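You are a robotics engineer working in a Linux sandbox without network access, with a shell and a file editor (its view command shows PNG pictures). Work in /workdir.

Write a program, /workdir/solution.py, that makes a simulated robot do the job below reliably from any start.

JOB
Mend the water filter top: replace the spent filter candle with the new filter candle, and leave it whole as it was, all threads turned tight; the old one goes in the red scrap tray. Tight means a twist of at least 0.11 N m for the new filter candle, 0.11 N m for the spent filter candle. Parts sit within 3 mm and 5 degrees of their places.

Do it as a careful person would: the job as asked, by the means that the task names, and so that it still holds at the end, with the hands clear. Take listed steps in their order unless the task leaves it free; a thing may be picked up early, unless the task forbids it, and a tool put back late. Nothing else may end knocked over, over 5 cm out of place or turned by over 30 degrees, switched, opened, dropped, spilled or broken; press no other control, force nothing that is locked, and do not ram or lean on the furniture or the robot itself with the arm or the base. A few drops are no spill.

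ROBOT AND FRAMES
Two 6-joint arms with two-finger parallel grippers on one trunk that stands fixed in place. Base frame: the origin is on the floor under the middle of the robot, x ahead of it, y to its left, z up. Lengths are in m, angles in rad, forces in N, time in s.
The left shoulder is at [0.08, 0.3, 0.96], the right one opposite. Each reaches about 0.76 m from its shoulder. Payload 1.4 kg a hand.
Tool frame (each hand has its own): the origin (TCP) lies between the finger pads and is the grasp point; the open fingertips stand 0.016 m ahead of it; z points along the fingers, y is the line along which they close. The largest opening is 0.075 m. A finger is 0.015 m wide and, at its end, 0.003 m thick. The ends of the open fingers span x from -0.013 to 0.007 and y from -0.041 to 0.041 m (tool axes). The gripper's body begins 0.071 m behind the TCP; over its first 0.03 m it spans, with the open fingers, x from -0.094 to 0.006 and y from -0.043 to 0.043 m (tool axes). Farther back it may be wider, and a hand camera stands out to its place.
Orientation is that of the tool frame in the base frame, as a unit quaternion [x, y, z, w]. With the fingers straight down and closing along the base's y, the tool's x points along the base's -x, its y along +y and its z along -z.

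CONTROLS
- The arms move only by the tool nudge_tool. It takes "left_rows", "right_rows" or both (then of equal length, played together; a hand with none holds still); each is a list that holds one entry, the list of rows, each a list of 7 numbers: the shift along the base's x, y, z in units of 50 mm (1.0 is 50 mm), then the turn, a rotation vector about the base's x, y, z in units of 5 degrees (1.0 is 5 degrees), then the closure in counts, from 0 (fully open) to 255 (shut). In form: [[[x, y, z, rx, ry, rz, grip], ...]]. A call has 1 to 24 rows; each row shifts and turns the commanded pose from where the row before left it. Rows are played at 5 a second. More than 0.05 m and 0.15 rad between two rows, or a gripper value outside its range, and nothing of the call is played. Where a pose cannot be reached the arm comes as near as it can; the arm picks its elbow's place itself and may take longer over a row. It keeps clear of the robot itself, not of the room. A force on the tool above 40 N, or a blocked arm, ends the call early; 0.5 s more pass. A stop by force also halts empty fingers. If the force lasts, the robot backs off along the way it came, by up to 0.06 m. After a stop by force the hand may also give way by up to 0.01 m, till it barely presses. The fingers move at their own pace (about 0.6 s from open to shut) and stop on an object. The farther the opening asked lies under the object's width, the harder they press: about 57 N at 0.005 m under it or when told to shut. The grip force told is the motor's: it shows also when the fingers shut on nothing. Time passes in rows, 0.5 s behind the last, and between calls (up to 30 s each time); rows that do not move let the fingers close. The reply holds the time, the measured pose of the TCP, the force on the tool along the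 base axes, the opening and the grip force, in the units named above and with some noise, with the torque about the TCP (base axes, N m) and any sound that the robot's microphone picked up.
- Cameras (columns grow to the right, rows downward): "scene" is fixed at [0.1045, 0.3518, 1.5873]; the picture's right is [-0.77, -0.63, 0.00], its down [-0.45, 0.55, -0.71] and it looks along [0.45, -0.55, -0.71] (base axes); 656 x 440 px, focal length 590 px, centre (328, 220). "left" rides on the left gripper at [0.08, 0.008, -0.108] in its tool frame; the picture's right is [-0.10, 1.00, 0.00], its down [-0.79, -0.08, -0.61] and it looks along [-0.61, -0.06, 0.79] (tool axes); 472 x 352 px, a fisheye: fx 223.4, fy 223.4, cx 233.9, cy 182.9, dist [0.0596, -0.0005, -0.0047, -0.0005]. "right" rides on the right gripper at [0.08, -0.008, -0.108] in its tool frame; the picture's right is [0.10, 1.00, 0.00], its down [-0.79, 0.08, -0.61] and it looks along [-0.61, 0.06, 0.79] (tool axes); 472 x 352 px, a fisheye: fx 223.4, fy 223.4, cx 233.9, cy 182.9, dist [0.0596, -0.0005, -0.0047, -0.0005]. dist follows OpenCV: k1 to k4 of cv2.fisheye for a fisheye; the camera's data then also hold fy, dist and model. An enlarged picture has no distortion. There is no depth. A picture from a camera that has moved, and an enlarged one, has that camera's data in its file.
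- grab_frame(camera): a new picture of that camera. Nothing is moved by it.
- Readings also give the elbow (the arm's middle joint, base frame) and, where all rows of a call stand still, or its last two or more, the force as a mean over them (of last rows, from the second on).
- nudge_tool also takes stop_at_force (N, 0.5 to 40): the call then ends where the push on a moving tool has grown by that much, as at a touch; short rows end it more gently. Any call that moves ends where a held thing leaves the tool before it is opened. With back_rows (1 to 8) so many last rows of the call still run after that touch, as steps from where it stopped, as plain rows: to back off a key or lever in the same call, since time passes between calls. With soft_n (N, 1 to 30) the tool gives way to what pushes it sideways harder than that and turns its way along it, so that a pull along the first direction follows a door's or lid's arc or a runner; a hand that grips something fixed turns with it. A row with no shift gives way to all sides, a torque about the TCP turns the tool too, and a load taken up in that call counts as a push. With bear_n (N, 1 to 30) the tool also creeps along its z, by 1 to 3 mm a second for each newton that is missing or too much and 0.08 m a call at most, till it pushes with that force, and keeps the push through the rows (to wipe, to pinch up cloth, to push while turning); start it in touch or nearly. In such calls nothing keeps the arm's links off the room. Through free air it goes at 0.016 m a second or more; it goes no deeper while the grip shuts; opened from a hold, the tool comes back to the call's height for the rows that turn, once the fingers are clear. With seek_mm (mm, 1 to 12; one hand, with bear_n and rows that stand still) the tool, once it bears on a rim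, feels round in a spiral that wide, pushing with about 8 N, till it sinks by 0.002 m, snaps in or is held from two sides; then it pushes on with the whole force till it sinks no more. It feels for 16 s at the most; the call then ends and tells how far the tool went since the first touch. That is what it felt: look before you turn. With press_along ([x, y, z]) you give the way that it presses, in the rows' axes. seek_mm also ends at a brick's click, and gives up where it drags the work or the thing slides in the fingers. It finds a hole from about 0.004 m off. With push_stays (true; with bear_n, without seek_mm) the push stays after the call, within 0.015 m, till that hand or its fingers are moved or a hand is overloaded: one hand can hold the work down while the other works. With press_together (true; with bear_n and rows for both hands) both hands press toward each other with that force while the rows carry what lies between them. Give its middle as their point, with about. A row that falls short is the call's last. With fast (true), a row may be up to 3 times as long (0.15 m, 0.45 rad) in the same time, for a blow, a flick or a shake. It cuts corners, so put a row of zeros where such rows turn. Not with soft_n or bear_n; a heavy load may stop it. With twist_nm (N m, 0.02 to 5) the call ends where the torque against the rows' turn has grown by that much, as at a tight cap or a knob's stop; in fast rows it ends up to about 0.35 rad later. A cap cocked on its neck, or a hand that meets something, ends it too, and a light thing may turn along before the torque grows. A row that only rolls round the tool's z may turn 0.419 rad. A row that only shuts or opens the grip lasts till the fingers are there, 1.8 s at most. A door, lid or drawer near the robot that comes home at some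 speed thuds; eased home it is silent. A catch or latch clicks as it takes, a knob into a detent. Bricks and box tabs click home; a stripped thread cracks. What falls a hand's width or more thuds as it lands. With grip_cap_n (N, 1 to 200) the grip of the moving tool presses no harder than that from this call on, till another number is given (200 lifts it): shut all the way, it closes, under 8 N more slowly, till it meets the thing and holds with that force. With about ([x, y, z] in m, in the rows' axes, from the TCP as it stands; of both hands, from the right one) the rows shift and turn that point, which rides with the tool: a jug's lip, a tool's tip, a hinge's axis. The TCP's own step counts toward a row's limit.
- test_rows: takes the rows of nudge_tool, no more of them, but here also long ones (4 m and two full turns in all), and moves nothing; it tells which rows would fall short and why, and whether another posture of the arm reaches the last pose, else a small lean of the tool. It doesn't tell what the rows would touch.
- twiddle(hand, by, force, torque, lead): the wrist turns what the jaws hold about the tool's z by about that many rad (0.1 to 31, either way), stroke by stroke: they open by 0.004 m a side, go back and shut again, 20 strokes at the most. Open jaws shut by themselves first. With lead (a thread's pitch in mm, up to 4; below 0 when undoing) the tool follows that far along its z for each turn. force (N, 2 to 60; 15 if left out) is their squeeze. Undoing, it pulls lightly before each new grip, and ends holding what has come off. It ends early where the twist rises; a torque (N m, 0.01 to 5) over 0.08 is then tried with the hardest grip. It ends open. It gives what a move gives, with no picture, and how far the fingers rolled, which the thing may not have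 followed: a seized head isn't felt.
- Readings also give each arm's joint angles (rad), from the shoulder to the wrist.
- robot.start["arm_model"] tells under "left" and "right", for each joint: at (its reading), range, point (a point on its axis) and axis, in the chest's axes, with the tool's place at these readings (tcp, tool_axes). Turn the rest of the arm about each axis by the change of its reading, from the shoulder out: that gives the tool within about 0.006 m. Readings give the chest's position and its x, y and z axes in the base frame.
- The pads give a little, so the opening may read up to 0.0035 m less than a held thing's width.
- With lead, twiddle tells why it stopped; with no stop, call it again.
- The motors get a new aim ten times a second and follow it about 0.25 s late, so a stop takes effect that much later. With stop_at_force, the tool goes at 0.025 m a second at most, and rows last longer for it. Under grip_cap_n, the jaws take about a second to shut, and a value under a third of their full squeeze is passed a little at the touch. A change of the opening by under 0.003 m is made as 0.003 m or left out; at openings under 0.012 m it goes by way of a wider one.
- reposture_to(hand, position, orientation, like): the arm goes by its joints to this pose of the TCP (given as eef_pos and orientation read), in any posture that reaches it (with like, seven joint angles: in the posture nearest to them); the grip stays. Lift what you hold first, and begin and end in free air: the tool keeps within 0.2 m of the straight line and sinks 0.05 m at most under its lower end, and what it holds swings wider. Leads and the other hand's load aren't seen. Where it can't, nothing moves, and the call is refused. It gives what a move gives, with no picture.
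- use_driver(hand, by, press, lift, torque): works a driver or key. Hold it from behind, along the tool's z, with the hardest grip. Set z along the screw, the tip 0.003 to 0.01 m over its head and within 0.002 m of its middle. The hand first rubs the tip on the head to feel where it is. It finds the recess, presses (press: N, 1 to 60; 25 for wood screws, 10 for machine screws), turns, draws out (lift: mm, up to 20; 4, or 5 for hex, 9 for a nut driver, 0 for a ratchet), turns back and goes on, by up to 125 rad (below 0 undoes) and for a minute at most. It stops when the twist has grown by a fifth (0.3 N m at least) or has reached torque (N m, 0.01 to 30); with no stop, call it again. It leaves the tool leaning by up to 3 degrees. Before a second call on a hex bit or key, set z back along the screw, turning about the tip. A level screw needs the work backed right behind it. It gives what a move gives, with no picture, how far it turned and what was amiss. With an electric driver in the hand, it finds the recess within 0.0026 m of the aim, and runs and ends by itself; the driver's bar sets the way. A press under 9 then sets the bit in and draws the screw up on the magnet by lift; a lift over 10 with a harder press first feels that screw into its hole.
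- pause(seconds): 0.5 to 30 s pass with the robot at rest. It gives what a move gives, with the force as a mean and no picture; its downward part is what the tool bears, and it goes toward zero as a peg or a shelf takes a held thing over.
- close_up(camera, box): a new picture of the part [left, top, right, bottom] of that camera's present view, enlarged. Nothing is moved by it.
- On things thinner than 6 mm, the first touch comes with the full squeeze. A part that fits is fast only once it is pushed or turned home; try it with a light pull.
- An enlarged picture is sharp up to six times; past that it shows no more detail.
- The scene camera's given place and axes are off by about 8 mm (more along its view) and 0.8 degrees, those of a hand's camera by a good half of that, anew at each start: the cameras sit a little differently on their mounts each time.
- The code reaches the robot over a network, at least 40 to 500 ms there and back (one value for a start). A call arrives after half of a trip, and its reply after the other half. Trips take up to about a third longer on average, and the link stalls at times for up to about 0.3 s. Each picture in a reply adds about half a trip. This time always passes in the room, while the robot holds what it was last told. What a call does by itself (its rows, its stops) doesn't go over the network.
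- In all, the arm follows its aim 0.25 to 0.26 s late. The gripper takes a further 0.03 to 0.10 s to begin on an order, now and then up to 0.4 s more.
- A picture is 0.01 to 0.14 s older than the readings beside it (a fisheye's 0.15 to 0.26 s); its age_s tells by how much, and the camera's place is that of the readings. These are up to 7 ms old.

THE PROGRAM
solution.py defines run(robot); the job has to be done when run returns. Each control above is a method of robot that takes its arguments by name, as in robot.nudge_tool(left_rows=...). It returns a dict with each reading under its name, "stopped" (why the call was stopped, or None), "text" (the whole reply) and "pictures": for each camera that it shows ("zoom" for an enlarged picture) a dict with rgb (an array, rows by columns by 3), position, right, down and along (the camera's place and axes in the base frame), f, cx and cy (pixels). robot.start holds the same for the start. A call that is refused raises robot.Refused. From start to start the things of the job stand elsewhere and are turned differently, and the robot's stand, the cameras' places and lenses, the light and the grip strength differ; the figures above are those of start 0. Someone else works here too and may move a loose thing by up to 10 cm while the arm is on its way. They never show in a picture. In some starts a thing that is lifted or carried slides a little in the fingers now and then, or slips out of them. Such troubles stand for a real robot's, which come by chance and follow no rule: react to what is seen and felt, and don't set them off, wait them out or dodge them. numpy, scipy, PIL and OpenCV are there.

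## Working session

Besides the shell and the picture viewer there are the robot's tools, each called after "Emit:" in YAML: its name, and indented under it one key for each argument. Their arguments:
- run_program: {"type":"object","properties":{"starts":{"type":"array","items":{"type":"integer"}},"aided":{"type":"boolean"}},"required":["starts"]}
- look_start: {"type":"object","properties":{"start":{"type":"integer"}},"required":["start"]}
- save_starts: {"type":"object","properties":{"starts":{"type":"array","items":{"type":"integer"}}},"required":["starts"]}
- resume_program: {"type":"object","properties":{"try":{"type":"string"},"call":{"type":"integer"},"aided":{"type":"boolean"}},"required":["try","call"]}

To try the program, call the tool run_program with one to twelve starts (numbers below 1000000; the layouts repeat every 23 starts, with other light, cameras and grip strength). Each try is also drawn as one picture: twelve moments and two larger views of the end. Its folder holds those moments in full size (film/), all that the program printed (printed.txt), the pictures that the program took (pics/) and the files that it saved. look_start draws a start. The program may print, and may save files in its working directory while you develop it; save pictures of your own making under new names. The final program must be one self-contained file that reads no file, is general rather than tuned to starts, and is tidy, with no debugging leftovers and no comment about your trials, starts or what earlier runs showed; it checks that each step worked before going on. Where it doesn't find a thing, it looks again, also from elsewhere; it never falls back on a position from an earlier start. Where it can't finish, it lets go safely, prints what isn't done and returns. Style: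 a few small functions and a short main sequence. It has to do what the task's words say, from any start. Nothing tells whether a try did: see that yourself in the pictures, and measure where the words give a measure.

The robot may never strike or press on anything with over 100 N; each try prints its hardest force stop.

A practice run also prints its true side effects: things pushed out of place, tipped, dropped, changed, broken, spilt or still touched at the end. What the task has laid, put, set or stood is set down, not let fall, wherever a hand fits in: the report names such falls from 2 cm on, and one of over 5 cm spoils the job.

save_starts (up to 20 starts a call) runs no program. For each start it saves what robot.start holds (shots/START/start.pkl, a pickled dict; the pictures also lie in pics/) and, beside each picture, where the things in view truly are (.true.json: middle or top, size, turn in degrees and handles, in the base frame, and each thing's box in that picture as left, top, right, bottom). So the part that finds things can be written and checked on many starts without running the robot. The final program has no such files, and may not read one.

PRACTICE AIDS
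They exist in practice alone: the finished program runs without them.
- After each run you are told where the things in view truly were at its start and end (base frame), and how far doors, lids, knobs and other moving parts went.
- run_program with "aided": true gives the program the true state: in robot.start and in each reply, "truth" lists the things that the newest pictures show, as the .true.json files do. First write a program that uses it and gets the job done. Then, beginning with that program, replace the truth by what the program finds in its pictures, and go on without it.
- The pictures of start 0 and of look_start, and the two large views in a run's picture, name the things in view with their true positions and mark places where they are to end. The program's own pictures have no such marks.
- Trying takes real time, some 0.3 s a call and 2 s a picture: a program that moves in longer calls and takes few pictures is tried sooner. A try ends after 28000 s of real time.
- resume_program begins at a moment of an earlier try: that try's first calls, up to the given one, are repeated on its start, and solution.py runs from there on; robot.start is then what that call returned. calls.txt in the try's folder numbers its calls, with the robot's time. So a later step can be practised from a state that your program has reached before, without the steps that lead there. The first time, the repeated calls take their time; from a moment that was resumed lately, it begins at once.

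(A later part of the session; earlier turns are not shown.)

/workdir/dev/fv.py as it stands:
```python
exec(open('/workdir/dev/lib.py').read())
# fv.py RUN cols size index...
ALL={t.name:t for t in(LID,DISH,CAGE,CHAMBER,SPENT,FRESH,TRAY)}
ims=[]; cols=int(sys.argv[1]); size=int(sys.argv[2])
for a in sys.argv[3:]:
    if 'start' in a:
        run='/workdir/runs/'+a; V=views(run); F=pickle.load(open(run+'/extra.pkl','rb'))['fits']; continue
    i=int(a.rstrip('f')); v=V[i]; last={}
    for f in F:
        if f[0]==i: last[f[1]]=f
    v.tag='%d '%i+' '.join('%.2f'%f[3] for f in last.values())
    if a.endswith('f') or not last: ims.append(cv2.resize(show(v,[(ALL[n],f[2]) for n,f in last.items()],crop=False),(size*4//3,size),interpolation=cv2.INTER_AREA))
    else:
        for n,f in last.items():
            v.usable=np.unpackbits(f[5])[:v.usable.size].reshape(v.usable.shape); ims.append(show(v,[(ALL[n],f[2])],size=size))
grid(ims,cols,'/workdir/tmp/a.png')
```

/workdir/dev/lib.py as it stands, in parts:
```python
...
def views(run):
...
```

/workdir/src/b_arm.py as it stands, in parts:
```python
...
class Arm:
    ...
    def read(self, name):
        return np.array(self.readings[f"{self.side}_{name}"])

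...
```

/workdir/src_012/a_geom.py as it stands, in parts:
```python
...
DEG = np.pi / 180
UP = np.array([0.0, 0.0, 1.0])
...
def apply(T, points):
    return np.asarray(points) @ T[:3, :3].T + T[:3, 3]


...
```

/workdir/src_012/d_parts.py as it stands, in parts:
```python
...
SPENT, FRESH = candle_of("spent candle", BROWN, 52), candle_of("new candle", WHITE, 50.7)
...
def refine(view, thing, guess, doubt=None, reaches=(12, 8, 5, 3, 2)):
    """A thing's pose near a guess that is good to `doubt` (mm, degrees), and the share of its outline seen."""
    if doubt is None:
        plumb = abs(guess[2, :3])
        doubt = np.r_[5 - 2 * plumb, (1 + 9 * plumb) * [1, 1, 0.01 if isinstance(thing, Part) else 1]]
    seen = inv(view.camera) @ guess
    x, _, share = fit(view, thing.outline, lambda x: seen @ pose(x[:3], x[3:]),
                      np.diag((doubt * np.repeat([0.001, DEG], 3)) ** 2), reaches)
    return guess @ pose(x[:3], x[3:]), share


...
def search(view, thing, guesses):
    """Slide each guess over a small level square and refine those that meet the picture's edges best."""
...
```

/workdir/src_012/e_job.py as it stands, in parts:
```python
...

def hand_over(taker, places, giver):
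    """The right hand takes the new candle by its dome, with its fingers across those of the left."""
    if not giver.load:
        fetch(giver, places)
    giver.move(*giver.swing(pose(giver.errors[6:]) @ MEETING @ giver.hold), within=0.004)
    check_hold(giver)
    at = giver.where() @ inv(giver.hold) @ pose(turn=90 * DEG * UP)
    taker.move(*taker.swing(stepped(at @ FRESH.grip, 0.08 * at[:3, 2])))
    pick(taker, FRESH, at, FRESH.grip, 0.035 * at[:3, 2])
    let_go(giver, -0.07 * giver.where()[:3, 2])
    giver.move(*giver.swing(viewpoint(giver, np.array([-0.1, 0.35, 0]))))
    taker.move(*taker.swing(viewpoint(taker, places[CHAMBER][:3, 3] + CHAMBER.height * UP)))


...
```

```bash
cd /workdir; cat > tmp/bias.py <<'E'
import re,sys,glob,numpy as np
np.set_printoptions(precision=1,suppress=True,linewidth=200)
for d in sorted(glob.glob('runs/%s_start*'%sys.argv[1])):
    rows={}
    for l in open(d+'/dev.txt'):
        m=re.match(r'(\d+) \d+ (\S+) SEE (.{3,7}?) (\d\.\d\d) \[(.*?)\].*?T\[(.*?)\]',l)
        if not m: continue
        i,st,name,sh,e,t=m.groups(); e=np.array(e.split(),float); t=np.array(t.split(),float)
        if abs(t[1]+200)>40 or abs(t[0])>40 or float(sh)<.45: continue
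        k=(name[:4],st.split('.')[0][:3]+'.'+st.split('.')[-1][:5])
        rows.setdefault(k,[]).append((e-t)[:2])
    print(d)
    for kind in 'find','pick','check':
        print('  ',kind,' '.join('%s/%s%s'%(k[0],k[1][:3],np.mean(v,0)) for k,v in rows.items() if k[1][4:]==kind))
E
python3 tmp/bias.py 012 | sed -E 's/ +/ /g; s/\[ /[/g; s/ \]/]/g'
```

```text
runs/012_start23
 find lid/sur[0.6 1.5] lid/lif[-0.2 0.9] stra/lif[-1.5 1.1] cand/lif[0.1 1.1] spen/uns[-0.3 1.4]
 pick lid/lif[0.4 -0.3] stra/lif[-0.4 0.5] cand/lif[1.1 -0.4] spen/uns[-1.1 -1.8]
 check 
runs/012_start24
 find lid/sur[2.3 5.1] lid/lif[1.4 5.] stra/lif[0.1 4.5] cand/lif[0. 4.9] spen/uns[-0.8 4.8]
 pick lid/lif[1.4 3.7] stra/lif[-0.8 5.4] cand/lif[0.7 4.] spen/uns[-2. 4.]
 check 
runs/012_start25
 find lid/sur[0.9 3.6] lid/lif[0.3 5.9] stra/lif[-0.7 4.7] cand/lif[-0.6 5.] spen/uns[-0.8 5.1]
 pick lid/lif[0.1 6.9] stra/lif[-0.5 5.] cand/lif[-0.1 7.4] spen/uns[-1.3 4.1]
 check 
runs/012_start26
 find lid/sur[-0.3 3.5] lid/lif[-0.8 3.] stra/lif[-1.6 3.4] cand/lif[-0.1 3.4] spen/uns[-1. 3.1] cham/scr[1.3 2.9] cham/ref[1.3 4.2] cand/ref[0.3 3.8] stra/ref[0.5 3.3] lid/ref[-0.8 3.2]
 pick lid/lif[-0.1 1.7] stra/lif[-0.8 1.8] cand/lif[1.3 2.9] spen/uns[-0.2 1.4] stra/ref[0. 2.4] lid/ref[0.1 2.3]
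 check new /scr[-0. 0.3] cand/ref[0.2 0.8] stra/ref[-0.3 -0.1] lid/ref[-0.2 0.]
runs/012_start27
 find lid/sur[0.1 3.2] lid/lif[0. 2.6] stra/lif[-2.5 2.9] cand/lif[0.3 2.6] spen/uns[-1.6 2.5] cham/scr[3.6 1.5] cham/ref[1.8 3.4] cand/ref[99.9 91.6]
 pick lid/lif[-1.1 3.1] stra/lif[-2. 0.7] cand/lif[0. 1.1] spen/uns[-1.7 2.3]
 check new /scr[-0.6 1.2] cand/ref[-0.6 1.2]
runs/012_start28
 find lid/sur[-0.2 3.] lid/lif[-1. 2.7] stra/lif[-2.1 2.3] cand/lif[-1.4 3.] spen/uns[-0.9 2.8] cham/scr[2.2 4.3] cham/ref[1.9 2.1] cand/ref[-1. 2.5] stra/ref[-1.6 2.8] lid/ref[-0.8 2.8]
 pick lid/lif[0.2 1.7] stra/lif[-1. 2.4] cand/lif[1.4 2.4] spen/uns[-0.5 -0.2] stra/ref[-0.2 2.1] lid/ref[-0.2 0.8]
 check new /scr[-0.6 0.3] cand/ref[0.5 1.2] stra/ref[0.2 0.8] lid/ref[2.1 0.8]
runs/012_start29
 find lid/sur[-0.5 2.] lid/lif[-0.3 1.8]
 pick lid/lif[-0.8 1.2]
 check 
runs/012_start30
 find lid/sur[1.2 6.] lid/lif[0.9 6.] stra/lif[-0.6 5.8] cand/lif[0.4 6.2] spen/uns[-0.6 6.] cham/scr[1.8 6.4] new /scr[132.1 361.2]
 pick lid/lif[0.4 6.3] stra/lif[-1. 6.2] cand/lif[0.8 5.] spen/uns[-2.7 5.4]
 check new /scr[-2.3 4.5]
runs/012_start31
 find lid/sur[0. 4.2] lid/lif[-0.6 3.8] stra/lif[-2.1 3.4] cand/lif[-1.3 3.7] spen/uns[-1.4 3.3]
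 pick lid/lif[-0.6 1.1] stra/lif[-0.2 3.9] cand/lif[1.2 2.] spen/uns[-0.4 3.1]
 check 
runs/012_start32
 find lid/sur[-0.1 2.] lid/lif[0. 1.7] stra/lif[-1.7 0.9] cand/lif[-0.5 2.4] spen/uns[-1.1 2.6] cham/scr[1.5 2.3]
 pick lid/lif[0.2 1.] stra/lif[0.4 0.8] cand/lif[1.6 1.1] spen/uns[-0.6 1.9]
 check new /scr[-0.4 -0.9]
runs/012_start33
 find lid/sur[1.3 4.8] lid/lif[0.5 4.8] stra/lif[-0.7 4.3] cand/lif[-0.8 4.3] spen/uns[-1.4 4.4] cham/scr[0.9 5.5] cham/ref[0.7 3.6] cand/ref[-0.8 4.9] stra/ref[-0.7 4.3] lid/ref[0.3 4.8]
 pick lid/lif[-0.1 5.] stra/lif[-0.9 2.8] cand/lif[0.3 3.5] spen/uns[-1.6 3.1] stra/ref[-1. 3.4]
 check new /scr[-1.3 3.3] cand/ref[-0.1 3.8] stra/ref[-1.6 3.] lid/ref[-1.1 4.9]
runs/012_start34
 find lid/sur[0.2 2.4] lid/lif[-0.6 1.4] stra/lif[-1. 2.] cand/lif[-0.4 1.6] spen/uns[0. 1.8] cham/scr[3.2 3.4] cham/ref[1.5 1.] cand/ref[-0.5 1.6] stra/ref[1. 1.5] lid/ref[-0.2 1.5]
 pick lid/lif[0.5 1.] stra/lif[0. 1.8] cand/lif[1.5 1.8] spen/uns[-0.6 1.6] lid/ref[0.5 -0.3]
 check new /scr[-0.4 0.4] cand/ref[0.4 -0.3] stra/ref[0. 1.2] lid/ref[1.5 1.]
```

```bash
cd /workdir; for s in 26 27 28 30 31 32 33 34; do echo == $s; grep -E "hand_over|line_up.hover.check" runs/012_start$s/dev.txt | grep -v refit | sed -E 's/ +/ /g; s/\[ /[/g; s/ \]/]/g; s/\. / /g; s/\.\]/]/g; s/screw_in.//; s/hand_over/ho/' | cut -c1-150 | head -14; done
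```

```text
== 26
208 342 ho.fetch.find SEE new can 0.32 [-28.8 270.2 31.3] tilt az156 el-4 T[-40 215 27] y-101 t95 
208 342 ho.fetch.find SEE new can 0.74 [-38.4 212.1 25.4] tilt az-26 el-3 T[-40 215 27] y-101 t95 
212 350 ho.fetch.find.find SEE new can 0.77 [-37.7 211.2 26.4] tilt az-26 el-3 T[-40 215 27] y-101 t95 
218 357 ho.fetch.pick SEE new can 0.73 [-40.5 211 27.6] tilt az-26 el-3 T[-40 215 27] y-101 t95 
220 361 ho.fetch.pick GRIP at [-43.1 213.2 31.8] miss [-0.4 -0.7 2.4] e [0.1 -0.2 -0.2 0.4 -0.1 -0.1] F [1.3 -0.1 1] Tz 0.05 g51.3 off [2.4 0 0.2]
225 369 ho.check_hold SEE new can 0.64 [-118.2 130.3 210.4] tilt az-91 el50 T[-119 135 206] y132 t42 
233 380 ho.pick SEE new can 0.62 [-127.6 136.5 210.9] tilt az-90 el48 T[-118 135 208] y132 t41 
236 383 ho.pick SEE new can 0.64 [-127.8 135.9 211.3] tilt az-92 el47 T[-118 135 208] y132 t41 
242 391 ho.pick GRIP at [-131.9 117.1 230.1] miss [-0.5 0.6 -0.9] e [0 0.1 0.2 -0.2 -0.4 0.1] F [-1.1 -0.2 0.3] Tz 0.01 g50.0 off [0.6 0 1]
254 410 start_thread.line_up.hover.check_hold SEE new can 0.69 [-5.6 -204.3 142.5] tilt [-0.5 -0.1] T[-5 -205 139] y103 t2 T[-9 -208 61] y-78 t0
257 414 start_thread.line_up.hover.check_hold SEE new can 0.48 [-8.5 -207.1 62.7] tilt [-0.3 -0.2] T[-9 -207 61] y103 t3 T[-9 -208 61] y-78 t0
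== 27
220 376 ho.fetch.find SEE new can 0.22 [-21.7 294.5 29.2] tilt az-25 el-4 T[-22 328 27] y-118 t95 
220 376 ho.fetch.find SEE new can 0.85 [-22.5 327.6 26.8] tilt az-38 el-4 T[-22 328 27] y-118 t95 
225 387 ho.fetch.pick SEE new can 0.75 [-24.1 327.7 26.8] tilt az-38 el-4 T[-22 328 27] y-118 t95 
228 392 ho.fetch.pick GRIP at [-26.9 328.6 32.3] miss [0.1 1.1 1.1] e [-0.2 -0.1 -0.2 0.3 0 -0] F [-0.9 0.3 2.1] Tz -0.02 g51.4 off [1.1 0 0.7]
233 399 ho.check_hold SEE new can 0.69 [-128.7 134.3 213.2] tilt az-91 el50 T[-127 140 207] y138 t42 
241 410 ho.pick SEE new can 0.61 [-138.7 142.4 213.3] tilt az-86 el50 T[-127 139 209] y138 t42 
244 413 ho.pick SEE new can 0.62 [-140.5 140.7 214.3] tilt az-92 el47 T[-127 139 209] y138 t42 
248 419 ho.pick GRIP at [-144.3 123 232.3] miss [-0.8 -0.5 0] e [0 -0.3 0.5 -0.5 -0.1 0.1] F [-2.1 -1.9 0.7] Tz 0.05 g50.0 off [0.9 0 -0.4]
263 441 start_thread.line_up.hover.check_hold SEE new can 0.70 [4 -206.5 140.7] tilt [-0.2 -0.5] T[5 -209 138] y109 t3 T[2 -209 61] y97 t0
267 446 start_thread.line_up.hover.check_hold SEE new can 0.55 [6.3 -206.3 62.5] tilt [0.1 -0.2] T[4 -209 63] y109 t3 T[2 -209 61] y97 t0
282 468 start_thread.line_up.hover.check_hold SEE new can 0.67 [-4.3 -207.5 143.2] tilt [-0.6 -0.1] T[-2 -208 141] y109 t3 T[2 -209 61] y97 t0
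285 472 start_thread.line_up.hover.check_hold SEE new can 0.48 [0.2 -209.4 63.4] tilt [-0.4 -0] T[2 -209 62] y108 t3 T[2 -209 61] y97 t0
300 494 start_thread.line_up.hover.check_hold SEE new can 0.65 [-4.4 -209.8 135.1] tilt [0.7 0.4] T[-2 -210 132] y108 t5 T[2 -209 61] y97 t0
304 499 start_thread.line_up.hover.check_hold SEE new can 0.55 [5.2 -209.5 60.4] tilt [0.8 0] T[3 -210 60] y108 t4 T[2 -209 61] y97 t0
== 28
199 370 ho.fetch.find SEE new can 0.86 [-13.2 303.7 29.5] tilt az34 el-5 T[-12 308 27] y-46 t95 
203 378 ho.fetch.pick SEE new can 0.76 [-11.6 304.6 28.7] tilt az34 el-3 T[-12 308 27] y-46 t95 
206 384 ho.fetch.pick GRIP at [-14.1 303 34.8] miss [-0.3 -0.3 0.5] e [-0.1 -0 -0.1 0.2 -0.4 0.1] F [0.6 0.6 0.1] Tz 0.0 g51.5 off [0.5 0 0.5]
211 393 ho.check_hold SEE new can 0.66 [-80.9 83.2 215.8] tilt az-90 el50 T[-80 90 211] y140 t41 
218 404 ho.pick SEE new can 0.59 [-88.2 90.8 214.6] tilt az-90 el47 T[-81 90 210] y140 t41 
221 408 ho.pick SEE new can 0.58 [-90.3 91.8 214.9] tilt az-91 el46 T[-81 91 210] y140 t42 
226 417 ho.pick GRIP at [-96.3 72.4 232.6] miss [1.8 0.8 0] e [-0.1 0.6 -0.5 0 -0.4 -0] F [1.9 1 0.6] Tz 0.01 g50.1 off [-1.9 0 0.5]
237 436 start_thread.line_up.hover.check_hold SEE new can 0.59 [-3.5 -194.6 138.2] tilt [-0.3 0.4] T[-2 -196 136] y117 t3 T[-4 -200 61] y-90 t0
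240 440 start_thread.line_up.hover.check_hold SEE new can 0.55 [-6.8 -197.8 62.8] tilt [-0.4 0] T[-7 -197 61] y117 t3 T[-4 -200 61] y-90 t0
== 30
195 297 ho.fetch.find SEE new can 0.31 [-22.2 269.4 29.1] tilt az-101 el-2 T[11 326 27] y-18 t95 
195 297 ho.fetch.find SEE new can 0.93 [10.3 324.7 27.8] tilt az-118 el-4 T[11 326 27] y-18 t95 
199 308 ho.fetch.pick SEE new can 0.77 [7.6 327.5 27.7] tilt az-118 el-5 T[11 326 27] y-18 t95 
204 314 ho.fetch.pick GRIP at [9 328.2 32.8] miss [1.2 0.4 2] e [-0.1 0.1 -0.6 0.7 0.1 -0.1] F [0.8 0.4 -0.3] Tz 0.0 g52.4 off [2.1 0 1.1]
209 321 ho.check_hold SEE new can 0.66 [15 35.6 213.3] tilt az-88 el51 T[20 39 207] y-26 t41 
215 328 ho.pick SEE new can 0.55 [7.2 39.7 215.9] tilt az-106 el42 T[20 39 207] y-26 t41 
218 331 ho.pick SEE new can 0.47 [8.4 43.5 213.4] tilt az-98 el41 T[20 39 207] y-26 t41 
223 338 ho.pick GRIP at [1.7 22.2 228.2] miss [0.1 1.6 0.9] e [0.2 -0.1 -0.1 -0.1 0.1 0.3] F [-1.8 -1.6 0.4] Tz -0.01 g51.0 off [-0.5 0 0.6]
234 354 start_thread.line_up.hover.check_hold SEE new can 0.57 [1.3 -195.9 135.1] tilt [0.5 0.7] T[3 -201 132] y-42 t11 T[-6 -200 61] y-89 t0
239 359 start_thread.line_up.hover.check_hold SEE new can 0.49 [-8.8 -194.8 66.8] tilt [-0.3 0.7] T[-5 -197 62] y-41 t10 T[-6 -200 61] y-89 t0
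252 378 start_thread.line_up.hover.check_hold SEE new can 0.56 [-8.3 -192.8 142.3] tilt [1.3 1.2] T[-7 -199 140] y-42 t12 T[-6 -200 61] y-89 t0
261 390 ho.fetch.find SEE new can 0.29 [-11.9 344.5 27.9] tilt az178 el-4 T[38 -193 47] y-41 t54 
261 390 ho.fetch.find SEE new can 0.33 [39.5 178.4 30] tilt az64 el-3 T[38 -193 47] y-41 t54 
265 398 ho.fetch.find SEE new can 0.41 [-10 318.1 28.1] tilt az178 el-5 T[38 -193 47] y-41 t54 
== 31
196 299 ho.fetch.find SEE new can 0.29 [20.6 280.4 24.3] tilt az74 el-5 T[4 224 27] y17 t95 
196 299 ho.fetch.find SEE new can 0.90 [5.8 222.1 28] tilt az93 el-4 T[4 224 27] y17 t95 
202 311 ho.fetch.pick SEE new can 0.84 [2.2 220.3 28.7] tilt az92 el-1 T[4 224 27] y17 t95 
204 314 ho.fetch.pick GRIP at [3.3 226.6 34.3] miss [-1.4 0.4 0.7] e [-0 -0.4 0.6 -0.2 0 0.1] F [-3.4 1.7 0.9] Tz 0.0 g51.5 off [0.7 0 -0.4]
208 320 ho.fetch.set_down.lower PUSH 2 at [-11 307.1 32.8] miss [2.9 -0.7 -2.7] e [-0.1 0.5 -0.3 -0.6 -0.2 -0.3] F [0.6 0.5 5.3] Tz 0.01 g51.5
209 321 ho.fetch.set_down.lower RELAX [-11.4 306.7 34.2] T[-9 303 27] y-3 t96
213 325 ho.fetch.set_down SEE new can 0.82 [-14.2 299.1 27.5] tilt az75 el-2 T[-10 302 27] y-5 t95 
217 331 ho.fetch.find SEE new can 0.94 [-10.9 301.3 27.7] tilt az75 el-4 T[-10 302 27] y-5 t95 
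221 338 ho.fetch.pick SEE new can 0.70 [-13.5 301.9 26] tilt az75 el-3 T[-10 302 27] y-5 t95 
225 344 ho.fetch.pick GRIP at [-13.6 299.9 32.8] miss [-0.6 -0.3 0.5] e [-0 -0.2 0.1 0 -0.4 -0] F [-2.6 0.9 -0.3] Tz 0.03 g51.2 off [0.4 0 0.4]
230 353 ho.check_hold SEE new can 0.70 [-70.3 140.2 210.5] tilt az-89 el50 T[-69 144 205] y141 t42 
237 361 ho.pick SEE new can 0.40 [-70.6 150.3 205] tilt az-95 el58 T[-69 144 206] y141 t42 
243 368 ho.check_hold SEE new can 0.61 [-65.8 136.8 212.3] tilt az-89 el50 T[-65 141 208] y142 t42 
249 375 ho.pick SEE new can 0.36 [-65.5 148.5 205] tilt az-92 el57 T[-65 141 207] y142 t42 
== 32
198 297 ho.fetch.find SEE new can 0.90 [-2.8 268.3 26.4] tilt az173 el-4 T[-2 270 27] y94 t95 
202 301 ho.fetch.find.find SEE new can 0.90 [-3.2 267.7 25.6] tilt az173 el-3 T[-2 270 27] y94 t95 
206 306 ho.fetch.pick SEE new can 0.82 [-2.3 266.1 26.6] tilt az173 el-3 T[-2 270 27] y94 t95 
208 309 ho.fetch.pick GRIP at [-9.7 266.5 32.3] miss [0.5 0.4 0.3] e [-0 0.2 -0.6 0.7 -0.1 0] F [0.4 0.2 1.8] Tz -0.03 g51.6 off [0.3 0 0.5]
212 317 ho.fetch.set_down.lower PUSH 2 at [-12 306.2 30.9] miss [3.1 1.4 -0.4] e [-0.1 0.1 -0.1 -0.6 -0 -0.2] F [0.5 0.6 3.8] Tz 0.01 g51.6
213 318 ho.fetch.set_down.lower RELAX [-11.6 306.8 32.5] T[-10 304 28] y5 t96
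217 322 ho.fetch.set_down SEE new can 0.83 [-12.7 301.2 27] tilt az82 el-2 T[-10 303 27] y3 t95 
221 328 ho.fetch.find SEE new can 0.93 [-10.7 302.4 27.2] tilt az83 el-4 T[-10 303 27] y3 t95 
225 335 ho.fetch.pick SEE new can 0.77 [-12.3 302.6 25.6] tilt az82 el-4 T[-10 303 27] y3 t95 
227 338 ho.fetch.pick GRIP at [-13.7 300.3 33.1] miss [1 -0.1 -0.2] e [0 -0.1 0.1 -0.3 -0 -0.1] F [-2.3 0.5 1.2] Tz 0.01 g51.1 off [-0.2 0 -0.1]
233 348 ho.check_hold SEE new can 0.59 [-125.4 87.4 204.1] tilt az-91 el50 T[-121 91 199] y138 t42 
241 358 ho.pick SEE new can 0.66 [-128.9 90 204.7] tilt az-91 el47 T[-121 90 201] y138 t42 
243 361 ho.pick GRIP at [-133.9 72.6 220.4] miss [0.8 -0.9 2.3] e [0.1 -0.3 -0.2 0.4 0.4 -0.4] F [0.5 -0.6 1.6] Tz 0.0 g50.2 off [-1.1 0 -2.3]
258 381 start_thread.line_up.hover.check_hold SEE new can 0.61 [-0.4 -197.9 145.3] tilt [-1.4 0.3] T[0 -197 142] y116 t1 T[-5 -200 61] y-88 t0
== 33
200 309 ho.fetch.find SEE new can 0.42 [-3.7 253.8 28.1] tilt az-75 el-4 T[0 244 27] y13 t95 
200 309 ho.fetch.find SEE new can 0.87 [-0.1 241 26.8] tilt az89 el-3 T[0 244 27] y13 t95 
204 319 ho.fetch.pick SEE new can 0.73 [-1.8 241.5 27.7] tilt az89 el-3 T[0 244 27] y13 t95 
206 323 ho.fetch.pick GRIP at [-3.6 240.2 33.9] miss [1.6 -1.1 1] e [0.2 0.3 -0.8 0.6 0.2 0.4] F [-0.1 1.2 1.2] Tz 0.03 g51.5 off [1 0 1.1]
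213 334 ho.check_hold SEE new can 0.58 [-69.5 34.8 211.2] tilt az-90 el50 T[-70 42 204] y133 t42 
219 342 ho.pick SEE new can 0.58 [-73.3 46.2 209.5] tilt az-92 el47 T[-69 42 206] y133 t42 
223 346 ho.pick SEE new can 0.53 [-80.8 41 214.4] tilt az-105 el40 T[-69 42 206] y133 t42 
226 349 ho.pick SEE new can 0.49 [-74.1 44.9 212] tilt az-99 el43 T[-69 41 207] y133 t42 
231 356 ho.pick GRIP at [-83.3 25.3 228.3] miss [2.4 0.7 0.2] e [0.1 0.2 -0.3 -0.1 0.7 0.1] F [-0.1 0.6 0.4] Tz 0.0 g49.7 off [-2.4 0 0.7]
233 358 ho.let_go MOVE short [-0.4 3.8 -11.5] [0.9 2 0.8] room 0.72 at [-87 98.8 254.1] miss [-0.4 3.8 -11.5] e [-0.3 0.9 0.6 0.4 0.5 0.4] F [1.3 -1.9
243 373 start_thread.line_up.hover.check_hold SEE new can 0.71 [-15.1 -193.9 139] tilt [1.1 0.4] T[-12 -196 136] y116 t8 T[-16 -199 61] y-78 t0
247 377 start_thread.line_up.hover.check_hold SEE new can 0.58 [-17 -197.9 64.7] tilt [0 0.5] T[-15 -202 63] y115 t7 T[-16 -199 61] y-78 t0
257 393 start_thread.line_up.hover.check_hold SEE new can 0.70 [-19.6 -195 140.9] tilt [0.4 0.5] T[-18 -198 138] y116 t7 T[-16 -199 61] y-78 t0
261 397 start_thread.line_up.hover.check_hold SEE new can 0.46 [-15.2 -192.2 60.5] tilt [0.5 -1] T[-17 -197 60] y116 t6 T[-16 -199 61] y-78 t0
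== 34
184 318 ho.fetch.find SEE new can 0.35 [-16.5 292.1 23.2] tilt az-96 el-3 T[-18 343 27] y8 t95 
184 318 ho.fetch.find SEE new can 0.90 [-18.3 340.7 31.2] tilt az97 el-3 T[-18 343 27] y8 t95 
188 326 ho.fetch.find.find SEE new can 0.91 [-17.5 341.7 26.6] tilt az97 el-3 T[-18 343 27] y8 t95 
193 335 ho.fetch.pick SEE new can 0.74 [-19 340.7 27.6] tilt az96 el-4 T[-18 343 27] y8 t95 
199 344 ho.fetch.pick GRIP at [-21.1 339.9 34.5] miss [2.4 -1.5 0.4] e [0 0.2 -0.5 0.1 -0.3 -0.1] F [0.2 -0.2 0.1] Tz -0.02 g51.8 off [0.3 0 1.8]
205 355 ho.check_hold SEE new can 0.65 [-18.9 89.2 213.9] tilt az-91 el50 T[-18 95 209] y174 t41 
213 366 ho.pick SEE new can 0.40 [-31.5 77.6 221.3] tilt az-112 el44 T[-19 95 209] y174 t41 
220 375 ho.check_hold SEE new can 0.61 [-20.7 89.9 209.1] tilt az-90 el50 T[-21 94 204] y174 t42 
226 383 ho.pick SEE new can 0.54 [-27 94.9 210.4] tilt az-92 el47 T[-21 94 206] y174 t42 
229 386 ho.pick SEE new can 0.57 [-29.3 96.4 211.5] tilt az-92 el47 T[-20 94 206] y174 t42 
235 395 ho.pick GRIP at [-33.3 77.7 227.3] miss [-0.4 0.3 2.1] e [0.1 0 -0.4 0.5 -0.2 -0.1] F [-0.5 0.7 -0.2] Tz -0.07 g49.8 off [-0.1 0 -1.3]
247 414 start_thread.line_up.hover.check_hold SEE new can 0.67 [4.3 -195.7 141.3] tilt [-0.9 0.1] T[5 -197 139] y156 t3 T[-5 -199 61] y-89 t0
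250 417 start_thread.line_up.hover.check_hold SEE new can 0.60 [-5.1 -197.5 66.2] tilt [-0.3 0.1] T[-5 -197 64] y156 t3 T[-5 -199 61] y-89 t0
```

```bash
cd /workdir; python3 dev/fv.py 4 380 012_start26 233 012_start30 215 218 012_start31 237 249 012_start33 219 223 012_start34 213 226 012_start28 218f 012_start30 234 239
```

```text
(no output)
```

View /workdir/tmp/a.png

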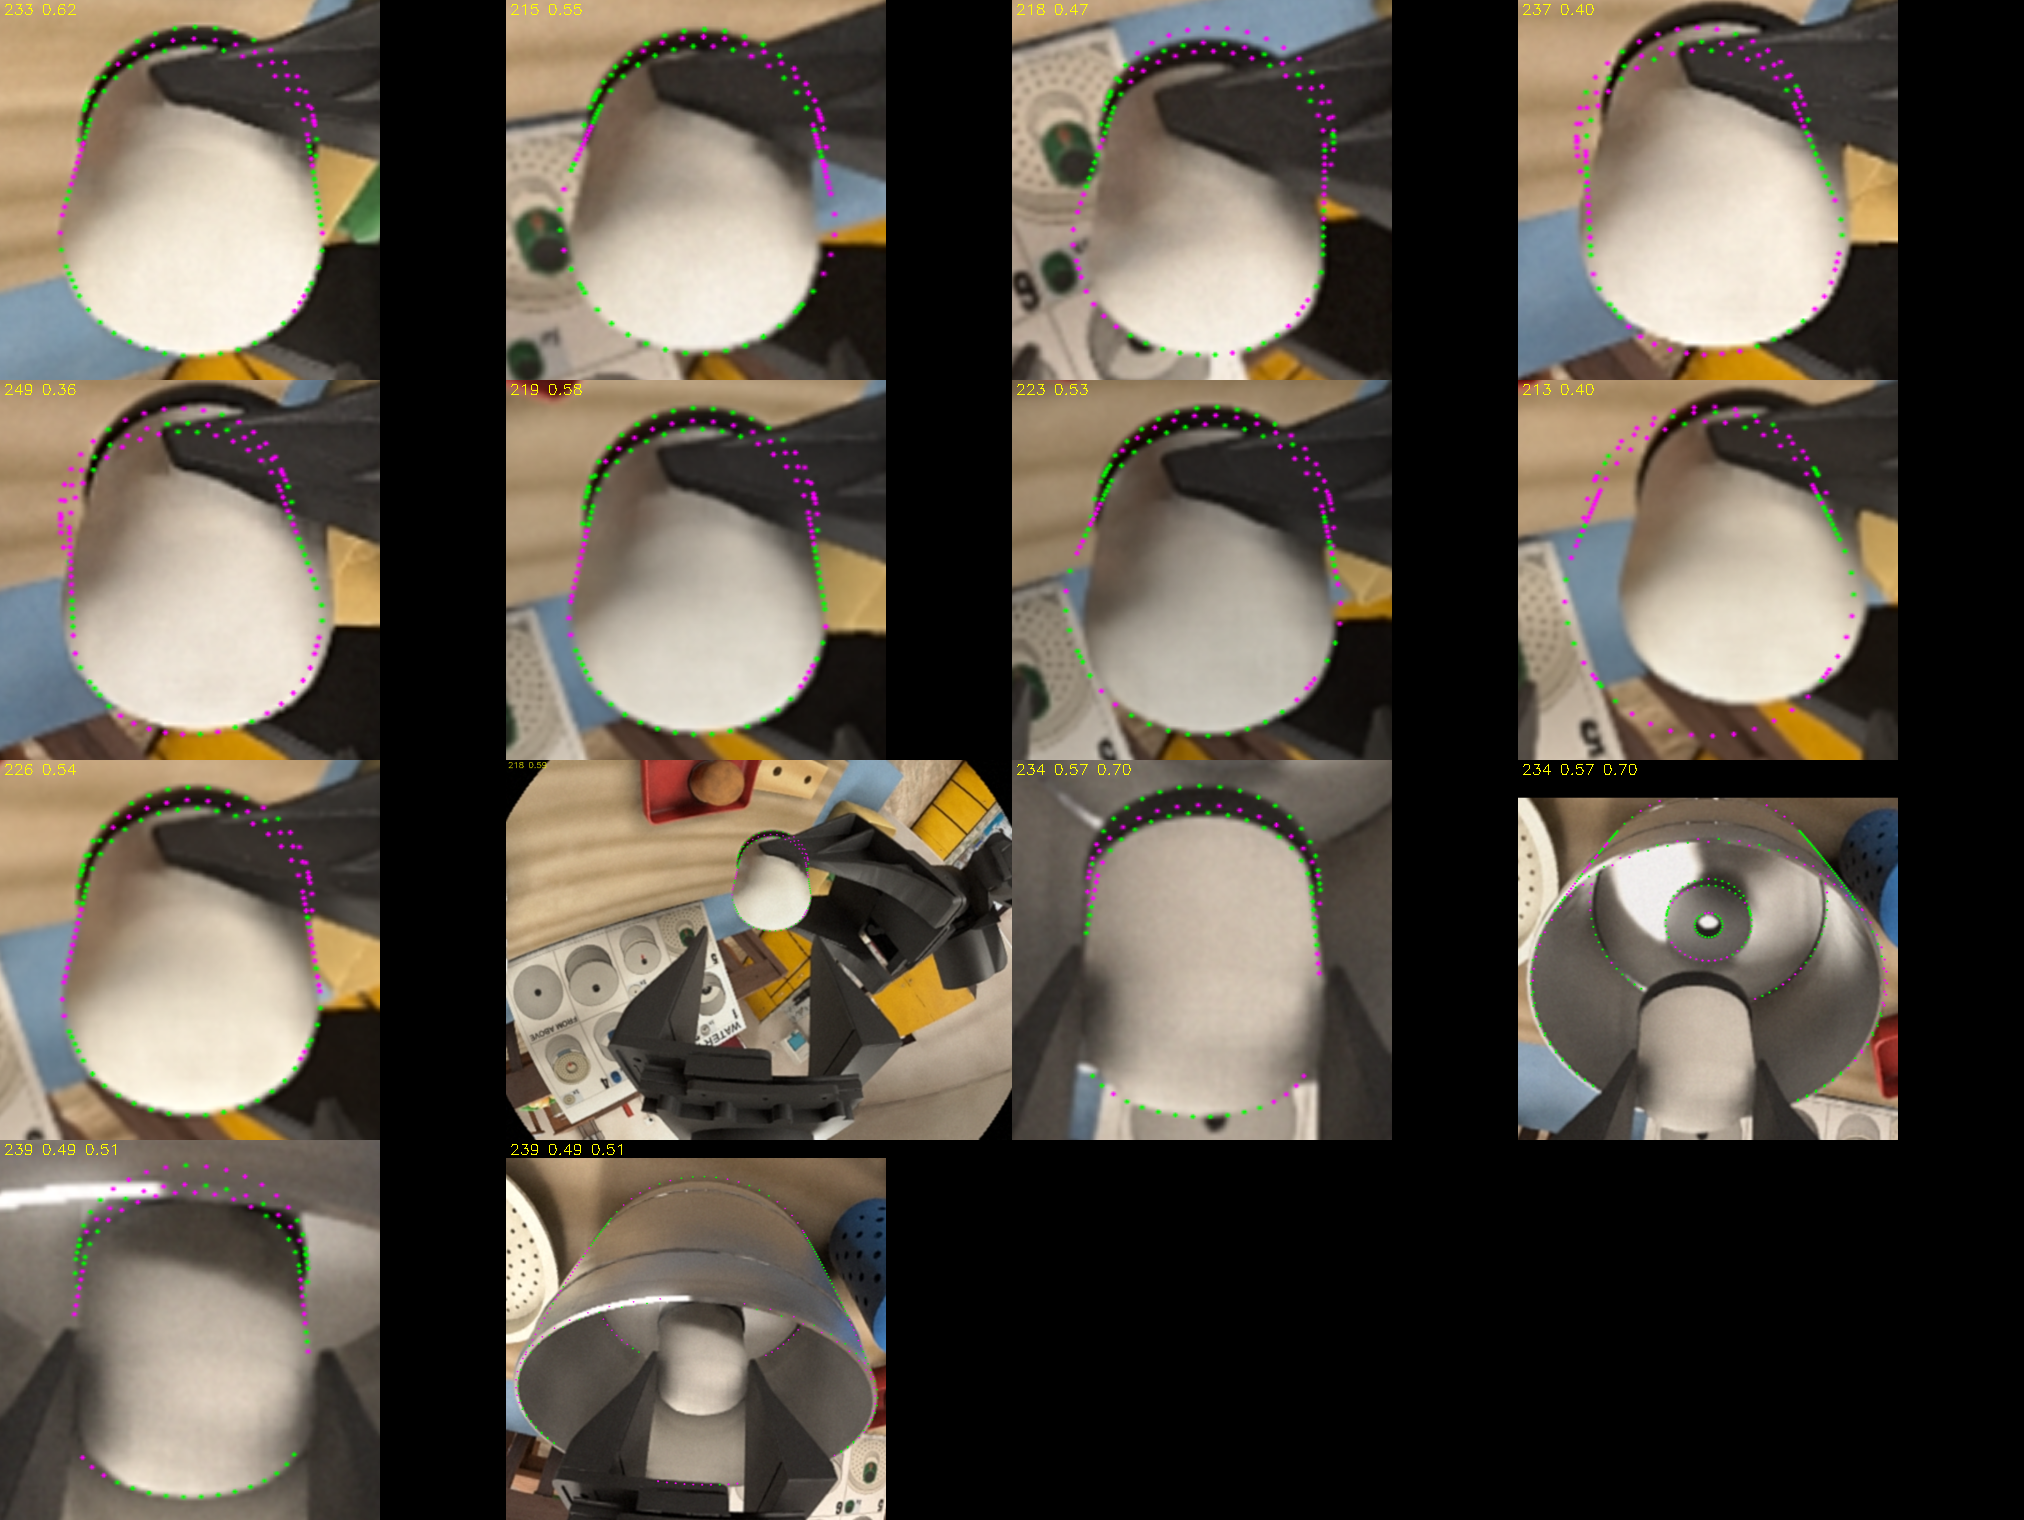

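```bash
cd /workdir; sed -i 's/doubt = np.r_\[5 - 2 \* plumb, (1 + 9 \* plumb) \* /doubt = np.r_[5 - 2 * plumb, (1 + 9 * (plumb > 0.9)) * /' src/d_parts.py; grep -n "plumb" src/d_parts.py
cat > tmp/ho2.py <<'E'
exec(open('/workdir/dev/lib.py').read())
np.set_printoptions(precision=1)
ims=[]
for s in (26,27,28,30,31,32,33,34):
    run=f'/workdir/runs/012_start{s}'; V=views(run); F=pickle.load(open(run+'/extra.pkl','rb'))['fits']
    L=pickle.load(open(run+'/log.pkl','rb')); B=[t for t in L[0][2]['truth'] if t['name']=='filter work board'][0]['centre']
    first=True
    for i,n,T,sh,g,us,tr in F:
        tag=V[i].tag
        if 'hand_over.check_hold' in tag: first=True; G=None
        if 'hand_over.pick' in tag:
            if first: G=g
            first=False
            t=(np.array(tr['centre'])-B+[0,0,.001])*1000
            out=[]
            for f in (lambda: refine(V[i],FRESH,G), lambda: search(V[i],FRESH,[G]), lambda: refine(V[i],FRESH,G,reaches=(20,14,8,5,3,2))):
                A,s_=f(); z=A[:3,2]; out.append('%.2f %s az%.0f el%.0f'%(s_,apply(A,.0345*UP)*1000-t,np.arctan2(z[1],z[0])/DEG,np.arcsin(z[2])/DEG))
            print(s,i,'guess',apply(G,.0345*UP)*1000-t,' | '.join(out))
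E
python3 tmp/ho2.py | sed -E 's/ +/ /g; s/\[ /[/g; s/ \]/]/g'
```

```text
115:        plumb = abs(guess[2, :3])
116:        doubt = np.r_[5 - 2 * plumb, (1 + 9 * (plumb > 0.9)) * [1, 1, 0.01 if isinstance(thing, Part) else 1]]
26 233 guess [-0.2 -4.7 2.4] 0.63 [-9.6 1.7 2.9] az-90 el48 | 0.63 [-9.6 1.7 2.8] az-90 el48 | 0.64 [-9.6 1.6 2.8] az-90 el48
26 236 guess [-0.2 -4.7 2.4] 0.63 [-9.3 1.6 3.] az-91 el48 | 0.63 [-9.2 1.8 2.9] az-90 el48 | 0.62 [-9.3 1.6 3.] az-91 el48
27 241 guess [-1.7 -4.6 4.1] 0.63 [-12.6 2.5 4.8] az-90 el49 | 0.64 [-12.6 2.5 4.8] az-89 el49 | 0.59 [-12.6 2.5 4.7] az-90 el49
27 244 guess [-1.7 -4.6 4.1] 0.39 [-2.7 9. -1.5] az-92 el51 | 0.66 [-13.1 2.1 5.1] az-91 el48 | 0.66 [-13.1 2.1 5.1] az-91 el48
28 218 guess [0.1 -6.8 5.7] 0.59 [-6.9 1.2 4.4] az-89 el48 | 0.58 [-6.8 1.3 4.4] az-89 el48 | 0.59 [-6.9 1.2 4.4] az-89 el48
28 221 guess [0.1 -7.8 5.7] 0.24 [-5.2 -10. 10.8] az-91 el50 | 0.57 [-8.3 1.9 4.4] az-89 el48 | 0.58 [-8.4 1.7 4.5] az-90 el47
30 215 guess [-5. -3.4 6.3] 0.46 [-5.8 8.4 3.3] az-88 el48 | 0.44 [-5.7 8.6 3.2] az-87 el48 | 0.45 [-5.9 8.3 3.4] az-88 el48
30 218 guess [-5. -3.4 6.3] 0.55 [-4. 10. 4.6] az-88 el49 | 0.56 [-4. 10. 4.7] az-88 el48 | 0.57 [-3.9 10.1 4.6] az-88 el49
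31 237 guess [-1.3 -3.8 4.4] 0.53 [-8.9 4.5 2.5] az-86 el50 | 0.59 [-11.9 1.2 4.1] az-88 el47 | 0.61 [-11.9 1.1 4.1] az-89 el47
31 249 guess [-0.8 -4.2 5.3] 0.50 [-8.5 4.1 2.7] az-88 el50 | 0.55 [-11. 1.8 3.9] az-88 el48 | 0.60 [-11.2 1.6 3.9] az-88 el47
31 261 guess [1.1 -3.1 5.] 0.41 [2.3 5.1 8.2] az-91 el53 | 0.59 [-11.9 2.4 3.7] az-89 el47 | 0.58 [-11.9 2.4 3.7] az-89 el47
32 241 guess [-4.4 -2.6 3.] 0.69 [-7.5 0.4 3.5] az-90 el47 | 0.68 [-7.5 0.4 3.5] az-90 el47 | 0.70 [-7.5 0.4 3.5] az-90 el47
33 219 guess [-0.5 -7.2 5.2] 0.59 [-3.5 5.2 3.1] az-90 el48 | 0.60 [-3.4 5.4 3.] az-89 el48 | 0.59 [-3.5 5.3 3.] az-90 el48
33 223 guess [-0.5 -7.2 5.2] 0.23 [-3.9 0.4 2.7] az-90 el50 | 0.51 [-4.9 7.2 4.5] az-90 el49 | 0.52 [-5.1 6.9 4.6] az-91 el49
33 226 guess [-0.5 -6.2 4.2] 0.45 [-3.6 5.3 4.8] az-91 el48 | 0.48 [-3.1 5.8 4.7] az-90 el48 | 0.49 [-3.2 5.7 4.8] az-90 el48
34 213 guess [0.1 -5.7 4.9] 0.27 [-7.1 -9.9 9.1] az-91 el50 | 0.53 [-7.4 3.1 4.6] az-90 el48 | 0.54 [-6.9 3.5 4.3] az-90 el48
34 226 guess [0.3 -4.1 3.1] 0.54 [-5.1 1.8 3.9] az-89 el49 | 0.54 [-5.2 1.7 4.] az-89 el49 | 0.54 [-5.2 1.7 3.9] az-89 el49
34 229 guess [-0.7 -4.1 3.1] 0.53 [-7.6 3.9 4.7] az-89 el48 | 0.51 [-7.4 4.1 4.6] az-89 el49 | 0.52 [-7.5 4. 4.7] az-89 el48
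```

```bash
cd /workdir; python3 - <<'E'
import pickle,glob,numpy as np
for f in sorted(glob.glob('shots/*/start.pkl'),key=lambda f:int(f.split('/')[1])):
    s=pickle.load(open(f,'rb')); print(f.split('/')[1],s['left_eef_pos'],s['right_eef_pos'],np.round(s['left_orientation'],2),np.round(s['right_orientation'],2))
L=pickle.load(open('runs/012_start28/log.pkl','rb'))
for t in L[240][2]['truth']: print(t)
print(L[247][2]['text'])
E
cat runs/012_start30/printed.txt; ls runs/012_start30
```

```text
0 [0.3048, 0.3001, 1.0205] [0.2856, -0.2706, 1.0218] [0.01 1.   0.   0.  ] [-0.  1.  0. -0.]
1 [0.2667, 0.0639, 1.0226] [0.2915, -0.2643, 1.0224] [ 0.  1. -0.  0.] [-0.  1.  0.  0.]
2 [0.3037, 0.3003, 1.0225] [0.3127, -0.24, 1.0226] [ 0.01  1.    0.   -0.  ] [-0.  1.  0.  0.]
3 [0.3059, 0.3026, 1.0218] [0.2743, -0.2827, 1.0217] [0. 1. 0. 0.] [-0.  1.  0.  0.]
4 [0.3056, 0.298, 1.0199] [0.2677, -0.2881, 1.0214] [ 0.01  1.   -0.    0.  ] [-0.  1.  0.  0.]
5 [0.3052, 0.301, 1.0208] [0.2877, -0.3115, 1.0219] [0.01 1.   0.01 0.  ] [-0.01  1.    0.    0.  ]
6 [0.3051, 0.3002, 1.0213] [0.2798, -0.2771, 1.022] [0. 1. 0. 0.] [0. 1. 0. 0.]
7 [0.3057, 0.3031, 1.0206] [0.2972, -0.3623, 1.023] [0. 1. 0. 0.] [-0.01  1.   -0.    0.  ]
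8 [0.3058, 0.3022, 1.022] [0.2912, -0.436, 1.0226] [0. 1. 0. 0.] [ 0.  1. -0.  0.]
9 [0.3059, 0.298, 1.0211] [0.2591, -0.296, 1.0215] [ 0.01  1.   -0.    0.  ] [-0.  1.  0.  0.]
10 [0.3058, 0.2976, 1.0213] [0.2001, -0.521, 1.0214] [ 0.01  1.   -0.    0.  ] [ 0.  1. -0.  0.]
11 [0.3054, 0.2977, 1.0231] [0.3162, -0.36, 1.0227] [ 0.  1. -0.  0.] [-0.  1. -0.  0.]
{'name': 'candle cage', 'centre': [0.355, -0.308, 0.794], 'size': [0.067, 0.067, 0.094], 'yaw': -90.0, 'tilt': 0, 'foot_top_z': [0.747, 0.84]}
{'name': 'strainer dish', 'centre': [0.36, -0.443, 0.757], 'size': [0.175, 0.175, 0.02], 'yaw': -114.0, 'tilt': 0, 'foot_top_z': [0.747, 0.767]}
{'name': 'carbon cartridge', 'centre': [0.36, -0.444, 0.766], 'size': [0.044, 0.044, 0.032], 'yaw': -114.0, 'tilt': 0, 'foot_top_z': [0.75, 0.782]}
{'name': 'chamber lid', 'centre': [0.35, -0.643, 0.766], 'size': [0.186, 0.186, 0.05], 'yaw': -139.0, 'tilt': 4, 'foot_top_z': [0.732, 0.799]}
{'name': 'new filter candle', 'centre': [0.49, -0.307, 0.808], 'size': [0.057, 0.057, 0.069], 'yaw': 117.0, 'tilt': 3, 'foot_top_z': [0.772, 0.845]}
{'name': 'spent filter candle', 'centre': [0.41, 0.027, 0.785], 'size': [0.057, 0.057, 0.069], 'yaw': -50.0, 'tilt': 22, 'foot_top_z': [0.74, 0.83]}
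{'name': 'filter chamber', 'centre': [0.493, -0.31, 0.808], 'size': [0.17, 0.17, 0.122], 'yaw': -90.0, 'tilt': 0, 'foot_top_z': [0.747, 0.869]}
{'name': 'filter work board', 'centre': [0.497, -0.11, 0.748], 'size': [0.88, 0.34, 0.026], 'yaw': -90.0, 'tilt': 0, 'foot_top_z': [0.735, 0.761]}
{'name': 'scrap tray', 'centre': [0.412, 0.02, 0.762], 'size': [0.15, 0.1, 0.03], 'yaw': -81.0, 'tilt': 0, 'foot_top_z': [0.747, 0.777]}
{'name': 'leaflet', 'centre': [0.778, -0.11, 0.868], 'size': [0.42, 0.193, 0.265], 'yaw': -90.0, 'tilt': 0, 'foot_top_z': [0.735, 1.0]}
{'name': 'washing basket', 'centre': [0.57, 0.505, 0.78], 'size': [0.32, 0.25, 0.09], 'yaw': 0.0, 'tilt': 0, 'foot_top_z': [0.735, 0.825]}
{'name': 'green school t-shirt', 'centre': [0.573, 0.511, 0.769], 'corners': [[0.523, 0.603, 0.74], [0.47, 0.461, 0.747], [0.6, 0.43, 0.751], [0.677, 0.582, 0.741]], 'top_z': 0.84, 'own_corners': [[0.586, 0.478, 0.745], [0.59, 0.504, 0.74], [0.658, 0.569, 0.74], [0.471, 0.484, 0.74]], 'lies_open': 0.22, 'neck': [0.555, 0.555, 0.741]}
time_s: 451.6
left_eef_pos: [0.3752, 0.2482, 0.9446]
left_orientation: [0.047, 0.995, -0.033, 0.083]
left_contact_force: [-1.7, -0.5, -0.8]
left_torque: [0.01, -0.02, 0.02]
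left_finger_gap: 0.0633
left_grasp_force: 0.0
left_joint angles: [0.129, 0.195, 0.0, 1.737, 1.038, 1.518, 0.04]
left_elbow: [0.1301, 0.291, 1.2189]
right_eef_pos: [0.4835, -0.3094, 0.8259]
right_orientation: [0.006, 0.995, 0.002, 0.104]
right_contact_force: [0.3, -0.3, -0.1]
right_torque: [-0.02, 0.04, -0.01]
right_finger_gap: 0.0501
right_grasp_force: 26.9
right_joint angles: [-0.023, 0.672, 0.0, 1.531, 0.731, 1.564, -0.01]
right_elbow: [0.2439, -0.3041, 1.1669]
right joints allow a turn about the tool's z of: [2.094, -2.094]
chest position: [-0.0001, -0.0001, 0.9601]
chest axes: [[1.0, 0.0, 0.0], [0.0, 1.0, 0.0], [0.0, 0.0, 1.0]]
screw_in: stopped in row 4 (right hand): the held thing left the tool; the commanded pose is now the measured one
screw_in: the new candle is not to be found
screw_in: the new candle is not to be found
Not done: the new candle is not to be found
calls 294 pictures 46 time 450.3 real 1168
calls.txt
dev.txt
extra.pkl
film
film.png
log.pkl
pics
printed.txt
solution.py
```

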